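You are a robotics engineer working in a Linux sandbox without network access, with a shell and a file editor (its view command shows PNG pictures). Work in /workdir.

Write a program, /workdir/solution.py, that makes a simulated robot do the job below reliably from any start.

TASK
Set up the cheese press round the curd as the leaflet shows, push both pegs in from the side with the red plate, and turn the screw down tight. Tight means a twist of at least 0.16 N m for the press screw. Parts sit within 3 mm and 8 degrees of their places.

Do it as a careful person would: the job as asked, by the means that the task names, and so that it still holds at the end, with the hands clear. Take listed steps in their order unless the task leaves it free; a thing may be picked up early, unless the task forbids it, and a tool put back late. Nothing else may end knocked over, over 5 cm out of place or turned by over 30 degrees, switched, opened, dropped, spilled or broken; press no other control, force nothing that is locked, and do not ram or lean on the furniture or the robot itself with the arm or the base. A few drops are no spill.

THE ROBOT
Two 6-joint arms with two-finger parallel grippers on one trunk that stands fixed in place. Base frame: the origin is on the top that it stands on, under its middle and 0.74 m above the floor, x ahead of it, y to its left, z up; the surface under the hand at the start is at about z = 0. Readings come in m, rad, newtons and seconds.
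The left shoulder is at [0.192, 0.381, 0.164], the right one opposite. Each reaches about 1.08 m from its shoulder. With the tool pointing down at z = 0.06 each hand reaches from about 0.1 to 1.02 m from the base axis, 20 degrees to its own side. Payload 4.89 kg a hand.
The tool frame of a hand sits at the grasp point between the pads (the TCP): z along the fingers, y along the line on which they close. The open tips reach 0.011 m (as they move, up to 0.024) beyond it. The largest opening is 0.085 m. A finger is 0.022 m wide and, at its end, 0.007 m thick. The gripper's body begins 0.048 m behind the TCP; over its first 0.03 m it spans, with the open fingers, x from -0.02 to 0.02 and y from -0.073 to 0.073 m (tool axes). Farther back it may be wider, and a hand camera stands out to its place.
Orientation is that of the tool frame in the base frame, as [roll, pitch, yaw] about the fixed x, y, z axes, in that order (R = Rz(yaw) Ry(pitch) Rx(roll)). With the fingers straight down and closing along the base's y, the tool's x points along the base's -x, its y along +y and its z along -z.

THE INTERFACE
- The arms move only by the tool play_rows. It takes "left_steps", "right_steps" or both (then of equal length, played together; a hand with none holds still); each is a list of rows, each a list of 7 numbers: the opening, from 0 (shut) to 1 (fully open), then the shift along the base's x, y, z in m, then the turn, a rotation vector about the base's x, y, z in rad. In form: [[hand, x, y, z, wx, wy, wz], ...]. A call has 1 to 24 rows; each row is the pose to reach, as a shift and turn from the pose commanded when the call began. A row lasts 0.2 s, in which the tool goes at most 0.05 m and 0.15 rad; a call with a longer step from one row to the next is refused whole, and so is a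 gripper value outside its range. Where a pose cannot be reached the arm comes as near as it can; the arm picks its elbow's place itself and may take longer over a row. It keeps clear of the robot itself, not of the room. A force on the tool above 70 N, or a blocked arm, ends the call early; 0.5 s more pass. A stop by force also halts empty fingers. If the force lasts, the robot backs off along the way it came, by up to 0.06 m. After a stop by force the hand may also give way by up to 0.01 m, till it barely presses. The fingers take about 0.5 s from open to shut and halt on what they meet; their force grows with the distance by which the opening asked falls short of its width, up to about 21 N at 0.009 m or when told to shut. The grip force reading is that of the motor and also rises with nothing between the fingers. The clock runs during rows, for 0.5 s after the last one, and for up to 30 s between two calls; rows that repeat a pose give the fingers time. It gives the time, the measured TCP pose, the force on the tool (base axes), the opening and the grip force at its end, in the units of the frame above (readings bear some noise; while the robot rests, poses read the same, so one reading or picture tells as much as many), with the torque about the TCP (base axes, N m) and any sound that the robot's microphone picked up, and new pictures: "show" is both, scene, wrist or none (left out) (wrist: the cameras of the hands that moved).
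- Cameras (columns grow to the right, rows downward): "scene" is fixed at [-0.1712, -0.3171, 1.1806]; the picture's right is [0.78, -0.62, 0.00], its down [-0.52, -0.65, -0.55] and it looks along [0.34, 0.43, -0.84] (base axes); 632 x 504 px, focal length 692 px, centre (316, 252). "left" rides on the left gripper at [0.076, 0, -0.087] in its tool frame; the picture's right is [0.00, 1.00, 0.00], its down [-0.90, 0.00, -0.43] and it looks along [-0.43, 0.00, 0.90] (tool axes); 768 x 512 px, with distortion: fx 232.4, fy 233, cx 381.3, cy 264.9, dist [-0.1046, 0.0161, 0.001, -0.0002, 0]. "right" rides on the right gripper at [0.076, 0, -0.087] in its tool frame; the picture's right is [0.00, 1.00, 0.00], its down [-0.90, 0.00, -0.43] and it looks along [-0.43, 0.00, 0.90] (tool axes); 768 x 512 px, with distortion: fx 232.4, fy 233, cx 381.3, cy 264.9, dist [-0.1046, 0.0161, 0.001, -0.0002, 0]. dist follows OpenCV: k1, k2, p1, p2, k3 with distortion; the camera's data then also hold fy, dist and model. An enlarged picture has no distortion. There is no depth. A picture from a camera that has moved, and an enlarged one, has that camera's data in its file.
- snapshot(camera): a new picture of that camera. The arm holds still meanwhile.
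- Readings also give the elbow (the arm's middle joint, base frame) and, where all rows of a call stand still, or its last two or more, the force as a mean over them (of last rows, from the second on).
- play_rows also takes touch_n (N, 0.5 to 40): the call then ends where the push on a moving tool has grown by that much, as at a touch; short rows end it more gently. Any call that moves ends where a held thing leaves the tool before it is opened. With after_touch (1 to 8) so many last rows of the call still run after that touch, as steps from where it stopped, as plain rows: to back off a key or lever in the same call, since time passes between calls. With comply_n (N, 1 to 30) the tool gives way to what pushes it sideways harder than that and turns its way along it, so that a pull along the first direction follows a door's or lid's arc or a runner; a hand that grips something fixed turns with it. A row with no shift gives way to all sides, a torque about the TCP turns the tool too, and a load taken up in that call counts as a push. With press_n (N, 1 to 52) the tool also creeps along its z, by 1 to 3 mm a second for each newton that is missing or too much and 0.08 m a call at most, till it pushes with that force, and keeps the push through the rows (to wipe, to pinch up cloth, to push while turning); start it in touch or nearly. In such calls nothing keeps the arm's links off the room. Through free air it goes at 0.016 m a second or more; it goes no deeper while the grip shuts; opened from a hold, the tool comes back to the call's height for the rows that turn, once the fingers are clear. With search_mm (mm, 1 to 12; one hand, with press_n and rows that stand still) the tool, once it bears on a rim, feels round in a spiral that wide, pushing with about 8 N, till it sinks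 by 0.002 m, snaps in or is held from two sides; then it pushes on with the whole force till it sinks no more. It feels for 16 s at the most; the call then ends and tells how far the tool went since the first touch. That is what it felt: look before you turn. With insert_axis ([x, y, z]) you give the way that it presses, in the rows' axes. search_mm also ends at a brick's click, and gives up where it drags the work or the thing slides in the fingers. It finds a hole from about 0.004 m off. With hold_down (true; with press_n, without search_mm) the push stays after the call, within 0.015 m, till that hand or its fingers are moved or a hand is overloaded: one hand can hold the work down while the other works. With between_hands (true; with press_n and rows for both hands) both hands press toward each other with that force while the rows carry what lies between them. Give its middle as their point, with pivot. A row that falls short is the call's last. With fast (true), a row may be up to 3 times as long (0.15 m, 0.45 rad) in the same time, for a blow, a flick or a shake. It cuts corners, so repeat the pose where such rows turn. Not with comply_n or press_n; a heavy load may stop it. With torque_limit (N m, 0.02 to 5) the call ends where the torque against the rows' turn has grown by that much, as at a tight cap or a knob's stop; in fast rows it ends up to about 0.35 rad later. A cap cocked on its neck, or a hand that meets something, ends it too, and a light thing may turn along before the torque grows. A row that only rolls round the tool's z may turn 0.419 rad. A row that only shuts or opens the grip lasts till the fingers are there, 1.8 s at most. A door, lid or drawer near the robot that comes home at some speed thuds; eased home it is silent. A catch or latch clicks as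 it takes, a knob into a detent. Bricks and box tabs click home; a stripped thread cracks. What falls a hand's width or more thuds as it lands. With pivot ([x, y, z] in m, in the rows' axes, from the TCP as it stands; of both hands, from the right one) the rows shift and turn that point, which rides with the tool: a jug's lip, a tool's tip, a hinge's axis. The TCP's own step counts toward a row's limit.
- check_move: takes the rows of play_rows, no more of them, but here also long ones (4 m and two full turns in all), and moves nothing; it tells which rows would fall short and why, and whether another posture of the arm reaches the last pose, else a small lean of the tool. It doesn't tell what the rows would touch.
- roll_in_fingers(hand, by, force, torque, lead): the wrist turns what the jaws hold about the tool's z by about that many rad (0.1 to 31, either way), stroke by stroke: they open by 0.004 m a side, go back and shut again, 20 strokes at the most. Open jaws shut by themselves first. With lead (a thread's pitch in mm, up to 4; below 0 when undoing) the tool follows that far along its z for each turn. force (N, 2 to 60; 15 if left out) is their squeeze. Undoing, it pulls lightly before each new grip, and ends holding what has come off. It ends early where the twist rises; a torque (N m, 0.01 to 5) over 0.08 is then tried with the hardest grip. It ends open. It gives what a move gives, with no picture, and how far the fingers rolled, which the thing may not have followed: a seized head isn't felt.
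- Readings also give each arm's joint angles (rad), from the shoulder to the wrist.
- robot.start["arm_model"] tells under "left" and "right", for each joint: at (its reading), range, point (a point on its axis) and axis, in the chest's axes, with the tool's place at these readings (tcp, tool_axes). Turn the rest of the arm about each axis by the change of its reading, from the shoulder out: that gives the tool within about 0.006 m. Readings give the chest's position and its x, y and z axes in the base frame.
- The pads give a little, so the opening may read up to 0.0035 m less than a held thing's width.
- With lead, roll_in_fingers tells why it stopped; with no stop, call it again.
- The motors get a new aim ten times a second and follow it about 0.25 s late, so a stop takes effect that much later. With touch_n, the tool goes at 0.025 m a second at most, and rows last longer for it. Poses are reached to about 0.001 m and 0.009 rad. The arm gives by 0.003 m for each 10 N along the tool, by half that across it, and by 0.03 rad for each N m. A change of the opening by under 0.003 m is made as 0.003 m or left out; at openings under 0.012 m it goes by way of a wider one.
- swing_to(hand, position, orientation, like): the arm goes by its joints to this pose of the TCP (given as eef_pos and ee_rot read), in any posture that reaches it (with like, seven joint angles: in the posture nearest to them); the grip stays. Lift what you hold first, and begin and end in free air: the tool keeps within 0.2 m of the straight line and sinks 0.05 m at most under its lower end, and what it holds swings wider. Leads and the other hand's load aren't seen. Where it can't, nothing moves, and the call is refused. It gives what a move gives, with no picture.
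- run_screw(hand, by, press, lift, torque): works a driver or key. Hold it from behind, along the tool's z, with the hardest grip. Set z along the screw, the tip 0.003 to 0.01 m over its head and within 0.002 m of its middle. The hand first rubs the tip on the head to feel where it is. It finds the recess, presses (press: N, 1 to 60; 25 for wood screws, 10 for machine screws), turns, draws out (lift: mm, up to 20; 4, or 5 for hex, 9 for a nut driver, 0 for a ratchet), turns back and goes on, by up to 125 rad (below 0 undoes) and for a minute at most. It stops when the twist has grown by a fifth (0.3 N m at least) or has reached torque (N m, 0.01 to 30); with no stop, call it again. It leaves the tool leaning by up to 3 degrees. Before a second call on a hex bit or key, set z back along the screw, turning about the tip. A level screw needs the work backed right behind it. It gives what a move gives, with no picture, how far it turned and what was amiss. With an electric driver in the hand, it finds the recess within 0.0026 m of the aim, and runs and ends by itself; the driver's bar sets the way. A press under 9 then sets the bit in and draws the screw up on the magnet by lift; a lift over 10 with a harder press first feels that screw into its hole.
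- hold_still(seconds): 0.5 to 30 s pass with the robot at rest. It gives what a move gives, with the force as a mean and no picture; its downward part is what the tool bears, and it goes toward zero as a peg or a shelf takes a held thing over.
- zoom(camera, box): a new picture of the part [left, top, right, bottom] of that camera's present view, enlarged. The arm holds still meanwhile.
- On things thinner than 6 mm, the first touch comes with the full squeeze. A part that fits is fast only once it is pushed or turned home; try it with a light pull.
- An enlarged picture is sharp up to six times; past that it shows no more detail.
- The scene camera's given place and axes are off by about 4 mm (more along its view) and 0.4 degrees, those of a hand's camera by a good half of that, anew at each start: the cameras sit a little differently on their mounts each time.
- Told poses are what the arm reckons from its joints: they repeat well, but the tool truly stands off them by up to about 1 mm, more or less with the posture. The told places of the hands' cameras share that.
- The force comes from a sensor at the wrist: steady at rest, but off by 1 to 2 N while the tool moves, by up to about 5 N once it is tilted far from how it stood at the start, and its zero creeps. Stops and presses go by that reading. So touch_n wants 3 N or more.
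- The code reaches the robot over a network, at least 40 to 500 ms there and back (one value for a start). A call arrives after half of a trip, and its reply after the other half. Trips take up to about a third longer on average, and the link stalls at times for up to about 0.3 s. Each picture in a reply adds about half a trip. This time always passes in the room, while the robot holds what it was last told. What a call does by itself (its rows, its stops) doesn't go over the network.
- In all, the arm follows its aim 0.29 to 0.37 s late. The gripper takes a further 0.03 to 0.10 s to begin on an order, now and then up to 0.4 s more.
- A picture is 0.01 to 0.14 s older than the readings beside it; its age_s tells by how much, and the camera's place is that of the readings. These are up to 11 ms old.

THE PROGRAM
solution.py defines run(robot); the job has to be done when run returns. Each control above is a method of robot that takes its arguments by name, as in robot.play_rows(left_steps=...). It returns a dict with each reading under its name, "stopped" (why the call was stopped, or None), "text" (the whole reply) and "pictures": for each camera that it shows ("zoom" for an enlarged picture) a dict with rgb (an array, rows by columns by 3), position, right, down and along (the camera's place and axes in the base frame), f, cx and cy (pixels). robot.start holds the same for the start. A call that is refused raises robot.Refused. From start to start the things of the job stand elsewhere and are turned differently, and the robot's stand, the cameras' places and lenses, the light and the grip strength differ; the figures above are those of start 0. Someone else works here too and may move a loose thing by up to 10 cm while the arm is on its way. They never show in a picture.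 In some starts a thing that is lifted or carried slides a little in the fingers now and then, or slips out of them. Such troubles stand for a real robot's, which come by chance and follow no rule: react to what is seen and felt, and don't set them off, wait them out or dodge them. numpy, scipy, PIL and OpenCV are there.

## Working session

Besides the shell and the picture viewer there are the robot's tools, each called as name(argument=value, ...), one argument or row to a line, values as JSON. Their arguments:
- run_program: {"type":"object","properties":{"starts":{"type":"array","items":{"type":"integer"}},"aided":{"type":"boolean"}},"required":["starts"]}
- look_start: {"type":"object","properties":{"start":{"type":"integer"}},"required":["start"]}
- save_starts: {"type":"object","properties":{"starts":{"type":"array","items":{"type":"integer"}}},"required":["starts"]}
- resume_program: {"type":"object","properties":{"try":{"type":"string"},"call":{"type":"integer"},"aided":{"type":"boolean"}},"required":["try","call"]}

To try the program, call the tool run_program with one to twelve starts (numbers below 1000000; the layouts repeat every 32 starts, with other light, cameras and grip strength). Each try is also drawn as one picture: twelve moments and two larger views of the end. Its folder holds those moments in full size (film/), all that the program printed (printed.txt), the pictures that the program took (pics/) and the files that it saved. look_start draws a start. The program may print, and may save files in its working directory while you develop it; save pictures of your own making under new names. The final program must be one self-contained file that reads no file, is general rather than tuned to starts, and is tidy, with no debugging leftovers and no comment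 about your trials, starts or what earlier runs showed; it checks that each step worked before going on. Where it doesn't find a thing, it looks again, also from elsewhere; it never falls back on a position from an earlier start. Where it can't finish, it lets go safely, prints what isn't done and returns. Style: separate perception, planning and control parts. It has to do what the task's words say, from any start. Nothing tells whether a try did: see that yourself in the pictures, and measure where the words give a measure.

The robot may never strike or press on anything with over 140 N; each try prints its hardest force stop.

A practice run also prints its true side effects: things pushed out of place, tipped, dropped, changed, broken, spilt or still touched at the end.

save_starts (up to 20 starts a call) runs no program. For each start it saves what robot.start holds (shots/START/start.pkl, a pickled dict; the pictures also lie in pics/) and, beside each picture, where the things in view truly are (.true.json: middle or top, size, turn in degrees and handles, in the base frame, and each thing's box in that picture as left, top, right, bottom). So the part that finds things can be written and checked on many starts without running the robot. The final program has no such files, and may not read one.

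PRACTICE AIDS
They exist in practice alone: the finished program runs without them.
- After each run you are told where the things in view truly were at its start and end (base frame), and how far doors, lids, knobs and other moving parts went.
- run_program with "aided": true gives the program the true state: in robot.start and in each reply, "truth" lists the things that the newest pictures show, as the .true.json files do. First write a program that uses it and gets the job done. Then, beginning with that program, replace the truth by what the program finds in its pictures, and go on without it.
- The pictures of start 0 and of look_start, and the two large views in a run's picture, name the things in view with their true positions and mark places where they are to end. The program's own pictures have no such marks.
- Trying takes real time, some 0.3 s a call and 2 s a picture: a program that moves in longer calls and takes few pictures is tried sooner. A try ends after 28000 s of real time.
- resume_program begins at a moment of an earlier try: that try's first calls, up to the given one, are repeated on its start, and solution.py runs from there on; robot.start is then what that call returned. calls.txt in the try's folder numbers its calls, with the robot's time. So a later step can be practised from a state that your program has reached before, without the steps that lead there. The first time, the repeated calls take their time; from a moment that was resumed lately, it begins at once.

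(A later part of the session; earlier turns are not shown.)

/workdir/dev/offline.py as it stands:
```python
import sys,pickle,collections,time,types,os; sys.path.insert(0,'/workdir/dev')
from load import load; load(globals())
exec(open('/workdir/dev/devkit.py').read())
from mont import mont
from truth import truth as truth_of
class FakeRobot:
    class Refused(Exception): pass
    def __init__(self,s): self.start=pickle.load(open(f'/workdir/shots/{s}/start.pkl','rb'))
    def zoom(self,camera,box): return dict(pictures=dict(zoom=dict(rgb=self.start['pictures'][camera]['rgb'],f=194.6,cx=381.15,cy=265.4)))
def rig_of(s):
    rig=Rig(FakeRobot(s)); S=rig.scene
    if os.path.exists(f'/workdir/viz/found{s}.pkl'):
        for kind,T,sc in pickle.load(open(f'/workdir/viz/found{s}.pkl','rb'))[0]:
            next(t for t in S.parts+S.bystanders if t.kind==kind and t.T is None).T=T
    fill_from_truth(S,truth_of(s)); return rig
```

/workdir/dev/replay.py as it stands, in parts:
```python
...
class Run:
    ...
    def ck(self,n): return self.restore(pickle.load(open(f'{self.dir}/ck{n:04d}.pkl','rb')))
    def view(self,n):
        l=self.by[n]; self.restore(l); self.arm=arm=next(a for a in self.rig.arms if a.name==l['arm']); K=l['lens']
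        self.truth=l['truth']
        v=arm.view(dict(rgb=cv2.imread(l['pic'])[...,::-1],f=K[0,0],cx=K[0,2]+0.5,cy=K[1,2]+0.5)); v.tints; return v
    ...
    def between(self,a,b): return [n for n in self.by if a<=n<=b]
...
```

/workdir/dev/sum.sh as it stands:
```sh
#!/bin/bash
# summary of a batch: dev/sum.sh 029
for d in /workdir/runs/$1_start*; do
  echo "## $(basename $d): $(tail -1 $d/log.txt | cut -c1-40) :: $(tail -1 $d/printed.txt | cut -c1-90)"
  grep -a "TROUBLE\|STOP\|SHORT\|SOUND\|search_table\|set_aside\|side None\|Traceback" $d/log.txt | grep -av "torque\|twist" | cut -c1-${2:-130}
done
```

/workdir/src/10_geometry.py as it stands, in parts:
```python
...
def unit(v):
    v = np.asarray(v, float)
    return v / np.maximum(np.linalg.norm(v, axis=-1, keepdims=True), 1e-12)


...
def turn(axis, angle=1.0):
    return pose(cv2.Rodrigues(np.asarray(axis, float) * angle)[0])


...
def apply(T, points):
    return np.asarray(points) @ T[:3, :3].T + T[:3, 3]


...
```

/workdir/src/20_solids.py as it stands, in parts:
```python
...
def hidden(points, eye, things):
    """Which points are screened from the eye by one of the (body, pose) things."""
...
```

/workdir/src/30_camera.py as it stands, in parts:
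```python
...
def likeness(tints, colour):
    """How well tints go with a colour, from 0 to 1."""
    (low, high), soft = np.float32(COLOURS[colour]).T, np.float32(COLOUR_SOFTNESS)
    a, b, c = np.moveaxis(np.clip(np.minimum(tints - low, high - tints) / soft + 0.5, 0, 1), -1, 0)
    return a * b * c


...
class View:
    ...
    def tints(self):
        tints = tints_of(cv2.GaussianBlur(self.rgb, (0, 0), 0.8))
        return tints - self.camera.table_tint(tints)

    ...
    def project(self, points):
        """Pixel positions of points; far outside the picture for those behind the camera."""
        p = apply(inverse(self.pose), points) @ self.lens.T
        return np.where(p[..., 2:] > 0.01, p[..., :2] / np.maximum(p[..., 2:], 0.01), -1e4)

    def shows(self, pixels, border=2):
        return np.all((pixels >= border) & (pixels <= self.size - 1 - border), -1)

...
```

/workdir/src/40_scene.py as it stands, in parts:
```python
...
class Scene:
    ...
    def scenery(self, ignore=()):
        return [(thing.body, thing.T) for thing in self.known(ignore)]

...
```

run_program(
  starts=[0,1,3,5,8,14],
  aided=true,
)

```text
start 0: the program ran to its end; ended at 1117 s after 553 calls; force stops 0; side effects: none; picture: runs/032_start0/film.png
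truly, at the start (base frame, m): cheese press base middle [0.361, 0.31, 0.021], turned -93.0 degrees; press post middle [0.243, 0.046, 0.096], turned -158.0 degrees; locking peg middle [0.264, 0.142, 0.006], turned 11.0 degrees; press post middle [0.145, 0.092, 0.096], turned -155.0 degrees; locking peg middle [0.14, -0.036, 0.006], turned 98.0 degrees; whey dish middle [0.188, 0.529, 0.012], turned 19.0 degrees; drainer middle [0.226, 0.714, 0.009], turned 7.0 degrees; round curd middle [0.515, 0.611, 0.018], turned -93.0 degrees; mould hoop middle [0.42, 0.503, 0.026], turned 135.0 degrees; follower middle [0.118, 0.295, 0.017], turned 111.0 degrees; pressure block middle [0.095, 0.189, 0.013], turned -154.0 degrees; cross beam middle [0.249, 0.319, 0.015], turned -90.0 degrees; press screw middle [0.516, 0.08, 0.016], turned 165.0 degrees; post holder middle [0.445, 0.06, 0.017], turned -90.0 degrees; gingerbread man middle [0.46, -0.145, 0.045], turned -90.0 degrees; yellow lollipop middle [0.355, -0.157, 0.037], turned -90.0 degrees
truly, at the end (base frame, m): cheese press base middle [0.361, 0.31, 0.021], turned -93.0 degrees; press post middle [0.356, 0.222, 0.107], turned 87.0 degrees; locking peg middle [0.351, 0.222, 0.182], turned -92.0 degrees; press post middle [0.366, 0.398, 0.107], turned -94.0 degrees; locking peg middle [0.361, 0.398, 0.182], turned -92.0 degrees; whey dish middle [0.361, 0.31, 0.048], turned -43.0 degrees; drainer middle [0.362, 0.309, 0.049], turned -71.0 degrees; round curd middle [0.362, 0.31, 0.063], turned -126.0 degrees; mould hoop middle [0.362, 0.309, 0.071], turned 102.0 degrees; follower middle [0.363, 0.309, 0.097], turned 138.0 degrees; pressure block middle [0.363, 0.309, 0.115], turned -172.0 degrees; cross beam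 middle [0.361, 0.309, 0.169], turned -93.0 degrees; press screw middle [0.361, 0.309, 0.173], turned 174.0 degrees; curd saucer middle [0.41, 0.635, 0.004], turned -90.0 degrees; garden board middle [0.38, -0.515, 0.011], turned -90.0 degrees; leaflet middle [0.618, -0.515, 0.133], turned -90.0 degrees
the press is set up, pegged and tight

start 1: the program ran to its end; ended at 1140 s after 533 calls; force stops 0; side effects: none; picture: runs/032_start1/film.png
truly, at the start (base frame, m): cheese press base middle [0.376, 0.031, 0.021], turned 15.0 degrees; press post middle [0.315, -0.121, 0.096], turned -19.0 degrees; locking peg middle [0.396, -0.112, 0.006], turned -137.0 degrees; press post middle [0.265, -0.248, 0.096], turned -39.0 degrees; locking peg middle [0.534, -0.378, 0.006], turned -99.0 degrees; whey dish middle [0.236, 0.225, 0.012], turned -92.0 degrees; drainer middle [0.222, 0.345, 0.009], turned 94.0 degrees; round curd middle [0.31, 0.347, 0.018], turned -177.0 degrees; mould hoop middle [0.383, 0.191, 0.026], turned -150.0 degrees; follower middle [0.119, -0.179, 0.017], turned -117.0 degrees; pressure block middle [0.185, -0.372, 0.013], turned -91.0 degrees; cross beam middle [0.164, 0.021, 0.015], turned -106.0 degrees; press screw middle [0.358, -0.301, 0.016], turned 150.0 degrees; leaflet middle [0.629, 0.057, 0.133], turned -90.0 degrees; gingerbread man middle [0.46, -0.445, 0.045], turned -90.0 degrees; door gable middle [0.475, -0.575, 0.059], turned -90.0 degrees
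truly, at the end (base frame, m): cheese press base middle [0.376, 0.031, 0.021], turned 15.0 degrees; press post middle [0.291, 0.008, 0.107], turned 15.0 degrees; locking peg middle [0.462, 0.05, 0.182], turned 15.0 degrees; press post middle [0.462, 0.053, 0.107], turned 15.0 degrees; locking peg middle [0.292, 0.003, 0.182], turned 15.0 degrees; whey dish middle [0.377, 0.03, 0.048], turned -92.0 degrees; drainer middle [0.377, 0.03, 0.049], turned 49.0 degrees; round curd middle [0.378, 0.03, 0.063], turned 140.0 degrees; mould hoop middle [0.378, 0.03, 0.071], turned -165.0 degrees; follower middle [0.378, 0.03, 0.097], turned -117.0 degrees; pressure block middle [0.378, 0.03, 0.115], turned -31.0 degrees; cross beam middle [0.376, 0.031, 0.169], turned -165.0 degrees; press screw middle [0.376, 0.031, 0.173], turned -172.0 degrees; door gable middle [0.475, -0.575, 0.059], turned -90.0 degrees; side wall middle [0.375, -0.575, 0.038], turned -90.0 degrees; garden board middle [0.38, -0.815, 0.011], turned -90.0 degrees
the press is set up, pegged and tight

start 3: the program ran to its end; ended at 1059 s after 522 calls; force stops 0; side effects: none; picture: runs/032_start3/film.png
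truly, at the start (base frame, m): cheese press base middle [0.362, 0.306, 0.021], turned -88.0 degrees; press post middle [0.083, -0.067, 0.096], turned -154.0 degrees; locking peg middle [0.556, -0.041, 0.006], turned -53.0 degrees; press post middle [0.477, 0.369, 0.096], turned -69.0 degrees; locking peg middle [0.214, 0.15, 0.006], turned -59.0 degrees; whey dish middle [0.262, 0.543, 0.012], turned -87.0 degrees; drainer middle [0.144, 0.682, 0.009], turned -149.0 degrees; round curd middle [0.315, 0.67, 0.018], turned -103.0 degrees; mould hoop middle [0.392, 0.51, 0.026], turned 113.0 degrees; follower middle [0.155, 0.266, 0.017], turned 77.0 degrees; pressure block middle [0.332, 0.085, 0.013], turned -179.0 degrees; cross beam middle [0.239, 0.333, 0.015], turned -86.0 degrees; press screw middle [0.248, 0.065, 0.016], turned -95.0 degrees; post holder middle [0.445, 0.06, 0.017], turned -90.0 degrees; gingerbread man middle [0.46, -0.145, 0.045], turned -90.0 degrees; yellow lollipop middle [0.355, -0.157, 0.037], turned -90.0 degrees
truly, at the end (base frame, m): cheese press base middle [0.362, 0.306, 0.021], turned -88.0 degrees; press post middle [0.365, 0.217, 0.107], turned -88.0 degrees; locking peg middle [0.353, 0.393, 0.182], turned -86.0 degrees; press post middle [0.358, 0.394, 0.107], turned -88.0 degrees; locking peg middle [0.361, 0.217, 0.182], turned -88.0 degrees; whey dish middle [0.362, 0.305, 0.048], turned -145.0 degrees; drainer middle [0.362, 0.305, 0.049], turned 107.0 degrees; round curd middle [0.363, 0.307, 0.063], turned -161.0 degrees; mould hoop middle [0.363, 0.305, 0.071], turned 71.0 degrees; follower middle [0.363, 0.306, 0.097], turned 109.0 degrees; pressure block middle [0.363, 0.306, 0.115], turned -147.0 degrees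; cross beam middle [0.362, 0.305, 0.169], turned -88.0 degrees; press screw middle [0.362, 0.305, 0.173], turned 27.0 degrees; curd saucer middle [0.41, 0.635, 0.004], turned -90.0 degrees; garden board middle [0.38, -0.515, 0.011], turned -90.0 degrees; leaflet middle [0.618, -0.515, 0.133], turned -90.0 degrees
trouble: a peg is not where it was put
the press is set up, pegged and tight

start 5: the program ran to its end; ended at 994 s after 499 calls; force stops 0; side effects: none; picture: runs/032_start5/film.png
truly, at the start (base frame, m): cheese press base middle [0.414, -0.1, 0.021], turned -76.0 degrees; press post middle [0.27, -0.286, 0.096], turned -3.0 degrees; locking peg middle [0.349, -0.289, 0.006], turned -54.0 degrees; press post middle [0.295, -0.366, 0.096], turned 148.0 degrees; locking peg middle [0.131, -0.315, 0.01], turned -118.0 degrees; whey dish middle [0.2, 0.11, 0.012], turned 130.0 degrees; drainer middle [0.116, 0.274, 0.009], turned 72.0 degrees; round curd middle [0.316, 0.297, 0.018], turned -81.0 degrees; mould hoop middle [0.437, 0.11, 0.026], turned -111.0 degrees; follower middle [0.253, -0.193, 0.017], turned 13.0 degrees; pressure block middle [0.567, -0.377, 0.013], turned -171.0 degrees; cross beam middle [0.118, -0.111, 0.015], turned 100.0 degrees; press screw middle [0.568, -0.478, 0.016], turned -171.0 degrees; gingerbread man middle [0.46, -0.545, 0.045], turned -90.0 degrees; door gable middle [0.475, -0.675, 0.059], turned -90.0 degrees; yellow lollipop middle [0.355, -0.557, 0.037], turned -90.0 degrees
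truly, at the end (base frame, m): cheese press base middle [0.414, -0.1, 0.021], turned -76.0 degrees; press post middle [0.392, -0.015, 0.107], turned -76.0 degrees; locking peg middle [0.431, -0.187, 0.182], turned -75.0 degrees; press post middle [0.436, -0.185, 0.107], turned 104.0 degrees; locking peg middle [0.128, -0.319, 0.009], turned -112.0 degrees; whey dish middle [0.414, -0.099, 0.048], turned 146.0 degrees; drainer middle [0.414, -0.099, 0.049], turned -93.0 degrees; round curd middle [0.416, -0.1, 0.063], turned -126.0 degrees; mould hoop middle [0.414, -0.099, 0.071], turned -126.0 degrees; follower middle [0.413, -0.099, 0.097], turned 13.0 degrees; pressure block middle [0.413, -0.099, 0.115], turned -127.0 degrees; cross beam middle [0.414, -0.1, 0.169], turned 104.0 degrees; press screw middle [0.568, -0.478, 0.016], turned -171.0 degrees; door gable middle [0.475, -0.675, 0.059], turned -90.0 degrees; side wall middle [0.375, -0.675, 0.038], turned -90.0 degrees; yellow lollipop middle [0.355, -0.557, 0.037], turned -90.0 degrees
truly, parts that move: hall door turns from 0 (shut) to 100 (open) degrees: 69 at the start, 69 to 69 on the way, 69 at the end
trouble: the post slipped out of the right hand
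trouble: the fingers did not shut on the peg as they should
trouble: the fingers did not shut on the peg as they should
trouble: no way was found to take the peg
trouble: no way was found to take the peg
trouble: no way was found to take the peg
trouble: no way was found to take the peg
trouble: no way was found to take the peg
trouble: no way was found to take the peg
trouble: no way was found to take the peg
trouble: no way was found to take the peg
trouble: no way was found to take the peg
trouble: no way was found to take the peg
trouble: no way was found to take the peg
trouble: no way was found to take the peg
trouble: no way was found to take the peg
trouble: no way was found to take the peg
trouble: no way was found to take the peg
giving up: no way was found to take the peg
not done: the peg is not fitted; the screw is not fitted; the screw is not tight

start 8: the program ran to its end; ended at 1580 s after 754 calls; force stops 0; side effects: none; picture: runs/032_start8/film.png
truly, at the start (base frame, m): cheese press base middle [0.345, -0.071, 0.021], turned -88.0 degrees; press post middle [0.328, -0.471, 0.096], turned 142.0 degrees; locking peg middle [0.215, -0.218, 0.006], turned 2.0 degrees; press post middle [0.397, -0.468, 0.096], turned 11.0 degrees; locking peg middle [0.351, -0.393, 0.006], turned -64.0 degrees; whey dish middle [0.256, 0.198, 0.012], turned 44.0 degrees; drainer middle [0.122, -0.066, 0.009], turned 84.0 degrees; round curd middle [0.564, 0.254, 0.018], turned 53.0 degrees; mould hoop middle [0.312, 0.376, 0.026], turned -74.0 degrees; follower middle [0.133, -0.181, 0.017], turned -95.0 degrees; pressure block middle [0.231, -0.295, 0.013], turned 77.0 degrees; cross beam middle [0.236, -0.013, 0.015], turned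 -90.0 degrees; press screw middle [0.582, -0.382, 0.016], turned 144.0 degrees; leaflet middle [0.599, -0.078, 0.133], turned -89.0 degrees; gingerbread man middle [0.46, -0.545, 0.045], turned -90.0 degrees; yellow lollipop middle [0.355, -0.557, 0.037], turned -90.0 degrees
truly, at the end (base frame, m): cheese press base middle [0.345, -0.071, 0.021], turned -88.0 degrees; press post middle [0.348, -0.159, 0.107], turned -89.0 degrees; locking peg middle [0.347, 0.018, 0.182], turned 91.0 degrees; press post middle [0.343, 0.017, 0.107], turned 91.0 degrees; locking peg middle [0.353, -0.158, 0.182], turned 94.0 degrees; whey dish middle [0.345, -0.07, 0.048], turned 16.0 degrees; drainer middle [0.345, -0.07, 0.049], turned 100.0 degrees; round curd middle [0.347, -0.071, 0.063], turned 12.0 degrees; mould hoop middle [0.346, -0.071, 0.071], turned -147.0 degrees; follower middle [0.346, -0.071, 0.097], turned -108.0 degrees; pressure block middle [0.346, -0.071, 0.115], turned 109.0 degrees; cross beam middle [0.345, -0.071, 0.169], turned -89.0 degrees; press screw middle [0.345, -0.071, 0.173], turned -96.0 degrees; door gable middle [0.475, -0.675, 0.059], turned -90.0 degrees; side wall middle [0.375, -0.675, 0.038], turned -90.0 degrees; yellow lollipop middle [0.355, -0.557, 0.037], turned -90.0 degrees
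truly, parts that move: hall door turns from 0 (shut) to 100 (open) degrees: 69 at the start, 69 to 69 on the way, 69 at the end
trouble: no way was found to take the drainer
trouble: the peg slipped out of the right hand
trouble: the peg slipped out of the right hand
trouble: the peg slipped out of the right hand
trouble: a peg is not where it was put
trouble: the right arm found no free route
trouble: the screw slipped out of the right hand
the press is set up, pegged and tight

start 14: the program ran to its end; ended at 1162 s after 555 calls; force stops 0; side effects: none; picture: runs/032_start14/film.png
truly, at the start (base frame, m): cheese press base middle [0.337, 0.225, 0.021], turned -87.0 degrees; press post middle [0.466, 0.157, 0.096], turned 36.0 degrees; locking peg middle [0.34, -0.135, 0.006], turned 83.0 degrees; press post middle [0.365, 0.045, 0.096], turned -63.0 degrees; locking peg middle [0.553, -0.17, 0.006], turned -63.0 degrees; whey dish middle [0.248, 0.421, 0.012], turned -89.0 degrees; drainer middle [0.276, 0.573, 0.009], turned 68.0 degrees; round curd middle [0.55, 0.586, 0.018], turned -52.0 degrees; mould hoop middle [0.448, 0.413, 0.026], turned 99.0 degrees; follower middle [0.268, 0.041, 0.017], turned 97.0 degrees; pressure block middle [0.126, 0.028, 0.013], turned 142.0 degrees; cross beam middle [0.123, 0.174, 0.015], turned 44.0 degrees; press screw middle [0.293, -0.038, 0.016], turned -82.0 degrees; post holder middle [0.445, -0.04, 0.017], turned -90.0 degrees; leaflet middle [0.615, 0.283, 0.133], turned -89.0 degrees; curd saucer middle [0.41, 0.535, 0.004], turned -90.0 degrees
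truly, at the end (base frame, m): cheese press base middle [0.337, 0.225, 0.021], turned -87.0 degrees; press post middle [0.341, 0.137, 0.107], turned 92.0 degrees; locking peg middle [0.337, 0.137, 0.182], turned -87.0 degrees; press post middle [0.334, 0.313, 0.107], turned 92.0 degrees; locking peg middle [0.329, 0.313, 0.182], turned -87.0 degrees; whey dish middle [0.338, 0.225, 0.048], turned -147.0 degrees; drainer middle [0.338, 0.225, 0.049], turned -3.0 degrees; round curd middle [0.339, 0.224, 0.063], turned -92.0 degrees; mould hoop middle [0.337, 0.225, 0.071], turned 71.0 degrees; follower middle [0.337, 0.225, 0.097], turned 129.0 degrees; pressure block middle [0.338, 0.225, 0.115], turned -171.0 degrees; cross beam middle [0.337, 0.225, 0.169], turned 92.0 degrees; press screw middle [0.337, 0.225, 0.173], turned 26.0 degrees; garden board middle [0.38, -0.615, 0.011], turned -90.0 degrees; leaflet middle [0.618, -0.615, 0.133], turned -90.0 degrees; curd saucer middle [0.41, 0.535, 0.004], turned -90.0 degrees
trouble: the drainer has to be taken another way
the press is set up, pegged and tight
```

```bash
cd /workdir
cat > /tmp/b.py <<'E'
exec(open('/workdir/dev/replay.py').read())
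R=Run('032_start8'); last=None
for l in R.looks:
    T=l['things'][0][0]; y=None if T is None else round(np.degrees(np.arctan2(T[1,0],T[0,0]))/10)
    if y!=last: print(l['n'],y); last=y
E
python /tmp/b.py; head -20 runs/032_start8/log.txt | cut -c1-330; dev/sum.sh 032 | grep -v "no way was found to take the peg"
```

```text
48 -9
73 9
[10 16s c7] |     found | post 0.79 [ 0.4  -0.47] | post 0.52 [ 0.24 -0.03]
[45 78s c18] |     found | hoop 0.88 [0.31 0.38] | dish 0.85 [0.26 0.2 ] | base 0.83 [ 0.34 -0.07] | holder 0.82 [ 0.45 -0.34] | saucer 0.81 [0.41 0.23] | drainer 0.68 [ 0.12 -0.07]
[45 78s c25] |     found | beam 0.86 [ 0.24 -0.01]
[45 78s c41] |     found | peg 0.96 [ 0.35 -0.39] | peg 0.95 [ 0.22 -0.22] | curd 0.91 [0.57 0.25] | block 0.86 [ 0.23 -0.3 ] | follower 0.82 [ 0.13 -0.18] | post 0.86 [ 0.4  -0.47]
[45 78s c54] |     found | post 0.86 [ 0.33 -0.47] | rest 0.71 [ 0.26 -0.44]
[71 150s c69] |     found | dish 0.94 [0.26 0.2 ] | hoop 0.89 [0.31 0.38] | base 0.89 [ 0.35 -0.07] | holder 0.86 [ 0.45 -0.34] | saucer 0.77 [0.41 0.24] | drainer 0.64 [ 0.12 -0.07]
[71 150s c78] |     found | leaflet 0.85 [ 0.6  -0.08] | beam 0.84 [ 0.24 -0.01]
[71 150s c99] |     found | peg 0.97 [ 0.35 -0.39] | peg 0.96 [ 0.22 -0.22] | curd 0.92 [0.56 0.25] | block 0.85 [ 0.23 -0.3 ] | screw 0.86 [ 0.58 -0.38] | follower 0.69 [ 0.13 -0.18] | rest 0.65 [ 0.26 -0.44] | post 0.87 [ 0.4  -0.47]
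[71 150s c108] |     found | post 0.85 [ 0.33 -0.47]
[82 202s c112]   calibrate right True 5 [-0.4  0.2  1.5] [ 3.7  2.2 -1.7]
[96 239s c113]   calibrate left True 5 [ 0.6  1.5 -3.2] [-2.7 -1.9  1.5]
[96 239s c114]     refit drainer 0.65 v5 d[-0.5  1.2  0.1] r0 e[-1.1  0.5 -1.7]
[96 239s c125] == dish dish right cost 1.35 g0.00 w5/23 tilt 20 side 0 at [0.256 0.197 0.011] park -1.0
[101 265s c125]     refit dish 0.79 v1 d[-0.6  0.5  0.6] r6 e[-0.4 -0.2  0.1]
[103 267s c125]     refit dish 0.81 v1 d[ 0.2 -0.   0.4] r2 e[-0.2 -0.3  0.4]
[105 272s c125]     go touch 5 -> False off[ 0.2 -0.1 -0.2] F[-0.2  0.8  0.5] gap 22.8
[106 273s c125]     grip gap 3.6 f41.3
[109 276s c125]     held dish 0.80 d[ 0.4 -2.2  0.5] r[18. -5. -2.] e[-0.4  0.1  0.2]
[112 280s c126]     held dish 0.80 d[ 0.4 -2.4  0.5] r[23. -4. -2.] e[-0.9 -0.3  0.3]
[112 280s c126]     refit base 0.92 v2 d[-0.5  0.1 -0. ] r1 e[-0.2 -0.1  0.3]
## 032_start0: [553 1117s c148] END :: the press is set up, pegged and tight
## 032_start1: [533 1140s c144] END :: the press is set up, pegged and tight
## 032_start14: [555 1162s c148] END :: the press is set up, pegged and tight
[101 234s c65] TROUBLE the drainer has to be taken another way
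## 032_start3: [522 1058s c155] END :: the press is set up, pegged and tight
[329 590s c124] TROUBLE a peg is not where it was put
## 032_start5: [499 994s c224] END :: not done: the peg is not fitted; the screw is not fitted; the screw is not tight
[130 281s c87]   STOP play_rows stopped in row 3 (left hand): the held thing left the tool; the commanded pose is now the measured
[256 477s c118]   STOP play_rows stopped in row 4 (right hand): the held thing left the tool; the commanded pose is now the measur
[256 477s c118]   SOUND thud
[257 480s c118] TROUBLE the post slipped out of the right hand
[368 691s c145] TROUBLE the fingers did not shut on the peg as they should
[378 716s c152] == peg peg left cost 6.59 g2.94 w8/15 tilt 31 side None at [ 0.13  -0.316  0.008] park -2.1
[389 744s c152] TROUBLE the fingers did not shut on the peg as they should
## 032_start8: [754 1580s c273] END :: the press is set up, pegged and tight
[121 292s c128] TROUBLE no way was found to take the drainer
[367 707s c186]   STOP play_rows stopped in row 12 (right hand): the held thing left the tool; the commanded pose is now the measu
[367 707s c186]   SOUND thud
[368 711s c186] TROUBLE the peg slipped out of the right hand
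[378 733s c196] == peg peg right cost 7.14 g3.74 w8/15 tilt 23 side None at [ 0.393 -0.343  0.006] park -1.0
[416 803s c198]   STOP play_rows stopped in row 6 (right hand): the held thing left the tool; the commanded pose is now the measur
[416 803s c198]   SOUND thud
[417 807s c198] TROUBLE the peg slipped out of the right hand
[428 836s c207] == peg peg right cost 6.16 g2.50 w8/15 tilt 7 side None at [ 0.326 -0.487  0.007] park -1.0
[440 860s c207]   STOP play_rows stopped in row 4 (right hand): the held thing left the tool; the commanded pose is now the measur
[441 864s c207] TROUBLE the peg slipped out of the right hand
[488 972s c217] TROUBLE a peg is not where it was put
[515 1045s c226]   SHORT [ 16.3 -49.5  27. ] [ 1.07  0.36  1.58  0.39  2.71 -1.52]
[516 1046s c226] TROUBLE the right arm found no free route
[534 1061s c231]   STOP play_rows stopped in row 4 (right hand): the held thing left the tool; the commanded pose is now the measu
[535 1063s c231] TROUBLE the screw slipped out of the right hand
```

```bash
cd /workdir && sed -n 1,110p src/30_camera.py | grep -n "def likeness" -B22 -A14; cat > /tmp/b.py <<'E'
exec(open('/workdir/dev/replay.py').read())
def plate(T,v,scenery):
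    pts=apply(T,[[x,-0.0686,z] for x in np.linspace(-0.035,0.035,8) for z in (0.011,0.018,0.025)])
    px=v.project(pts); cos=unit(v.eye-pts)@-T[:3,1]; ok=v.shows(px)&(cos>0.1)
    ok[ok]=~hidden(pts[ok],v.eye,scenery+v.screens)
    if not ok.any(): return None
    c,r=np.round(px[ok]).astype(int).T
    return int(ok.sum()),round(float(cos.mean()),2),round(float(likeness(v.tints[r,c],'red').mean()),2),round(float(0.024*cos.mean()*v.lens[0,0]/np.linalg.norm(v.eye-pts[0])))
for name in ('032_start8','032_start1','032_start0'):
    R=Run(name); n0=int(R.cks[0][-8:-4]); R.ck(n0); S=R.rig.scene; T=S.base.T.copy(); sc=S.scenery([S.base]); print(name,np.round(T[:3,0],2))
    A=[];B=[]
    for n in R.between(0,n0):
        v=R.view(n); a,b=plate(T,v,sc),plate(T@turn(Z,np.pi),v,sc)
        if a: A.append((n,)+a)
        if b: B.append((n,)+b)
    print(' as is',*A); print(' flipped',*B)
E
python /tmp/b.py
```

```text
1-# ======================================================================================
2-# Perception: pictures, and fitting the models' edges to them
3-# ======================================================================================
4-
5-
6-# Ranges of warmth, greenness and brightness, as logarithms relative to the table's colour.
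7-COLOURS = {"table": ((-0.14, 0.17), (-0.05, 0.05), (-1.0, 0.6)), "blue": ((-2, -0.14), (-0.12, 0.06), (-3, 1)),
8-           "green": ((-2, 0.1), (0.12, 1), (-2, 1)), "red": ((0.3, 3), (-1, -0.13), (-2, 1)),
9-           "wood": ((0.42, 1.3), (0.005, 0.17), (-1.0, 1)), "brass": ((0.35, 3), (0.0, 0.5), (-1.4, 1)),
10-           "brown": ((0.48, 1.4), (-0.12, -0.005), (-1.6, 0.1)), "cream": ((0.36, 0.72), (0.0, 0.09), (-0.6, 1)),
11-           "white": ((0.17, 0.5), (-0.04, 0.03), (-0.9, 1)), "paper": ((0.2, 0.7), (-0.04, 0.07), (-0.3, 1)),
12-           "steel": ((0.15, 0.62), (-0.045, 0.035), (-2, 1)), "black": ((-0.1, 0.58), (-0.08, 0.05), (-3, -0.55))}
13-COLOUR_SOFTNESS = (0.1, 0.025, 0.2)
14-
15-
16-def tints_of(rgb):
17-    r, g, b = np.moveaxis(np.log(np.asarray(rgb, np.float32) + 10), -1, 0)
18-    return np.stack([r - b, g - (r + b) / 2, (r + g + b) / 3], -1)
19-
20-
21:def likeness(tints, colour):
22-    """How well tints go with a colour, from 0 to 1."""
23-    (low, high), soft = np.float32(COLOURS[colour]).T, np.float32(COLOUR_SOFTNESS)
24-    a, b, c = np.moveaxis(np.clip(np.minimum(tints - low, high - tints) / soft + 0.5, 0, 1), -1, 0)
25-    return a * b * c
26-
27-
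28-class Camera:
29-    """A hand's camera: its lens, how it truly sits on its mount, and the tint in which it shows the table."""
30-
31-    def __init__(self, picture):
32-        self.size = np.array(picture["rgb"].shape[1::-1])
33-        self.lens = np.array([[picture["f"], 0, picture["cx"]], [0, picture.get("fy", picture["f"]), picture["cy"]], [0, 0, 1]])
34-        self.distortion = np.array(picture.get("dist", np.zeros(5)), float)
35-        self.correction = np.eye(4)
032_start8 [-0.03  1.    0.  ]
 as is (8, 24, 0.26, 0.0, 3) (18, 24, 0.21, 0.0, 2) (22, 1, 0.15, 0.0, 1) (29, 24, 0.23, 0.0, 3) (37, 24, 0.21, 0.0, 3) (41, 24, 0.13, 0.0, 1) (52, 9, 0.18, 0.0, 2) (65, 24, 0.18, 0.0, 2) (75, 24, 0.16, 0.0, 6) (93, 24, 0.24, 0.0, 8)
 flipped (14, 24, 0.32, 0.65, 4) (33, 24, 0.34, 0.63, 5) (69, 24, 0.4, 0.85, 6) (79, 24, 0.19, 0.72, 6) (89, 24, 0.26, 0.81, 8)
032_start1 [0.97 0.26 0.  ]
 as is (2, 2, 0.75, 0.0, 9) (9, 24, 0.57, 1.0, 6) (11, 24, 0.47, 1.0, 6) (38, 24, 0.42, 0.89, 5) (40, 21, 0.35, 0.76, 5) (42, 24, 0.76, 0.61, 7) (44, 24, 0.67, 0.67, 7) (46, 4, 0.74, 0.5, 6) (64, 24, 0.19, 0.96, 6)
 flipped (5, 24, 0.14, 0.0, 2) (7, 24, 0.33, 0.0, 4) (19, 24, 0.14, 0.0, 2) (21, 24, 0.37, 0.0, 5) (23, 24, 0.6, 0.0, 6) (25, 24, 0.71, 0.0, 8) (27, 18, 0.84, 0.0, 7) (68, 24, 0.17, 0.0, 5)
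032_start0 [-0.06 -1.   -0.  ]
 as is (1, 23, 0.15, 0.26, 2) (9, 24, 0.25, 0.94, 3) (34, 24, 0.29, 0.91, 3) (46, 19, 0.22, 0.51, 2) (55, 24, 0.42, 0.72, 16)
 flipped (13, 24, 0.17, 0.0, 2) (25, 24, 0.13, 0.0, 1) (29, 24, 0.25, 0.0, 3) (38, 24, 0.2, 0.0, 3) (42, 24, 0.14, 0.0, 2) (52, 24, 0.29, 0.0, 10)
```

```bash
cd /workdir && ls && wc -l src/*.py && ls runs | tail -20
```

```text
dev
pics
runs
shots
solution.py
src
start0
viz
    12 src/00_head.py
    82 src/10_geometry.py
   291 src/20_solids.py
   103 src/22_robot_shapes.py
   122 src/24_parts.py
   246 src/30_camera.py
   262 src/34_finder.py
   213 src/40_scene.py
    86 src/50_kinematics.py
   130 src/52_routes.py
    74 src/54_grasps.py
    96 src/55_places.py
   190 src/56_transfers.py
   226 src/60_arm.py
   139 src/70_looking.py
   278 src/80_skills.py
   119 src/90_main.py
  2669 total
024_start3
024_start7
025_start3
026_start3
027_start14
028_start14
029_start0
029_start1
029_start14
029_start3
029_start5
029_start8
030_start0
031_start0
032_start0
032_start1
032_start14
032_start3
032_start5
032_start8
```

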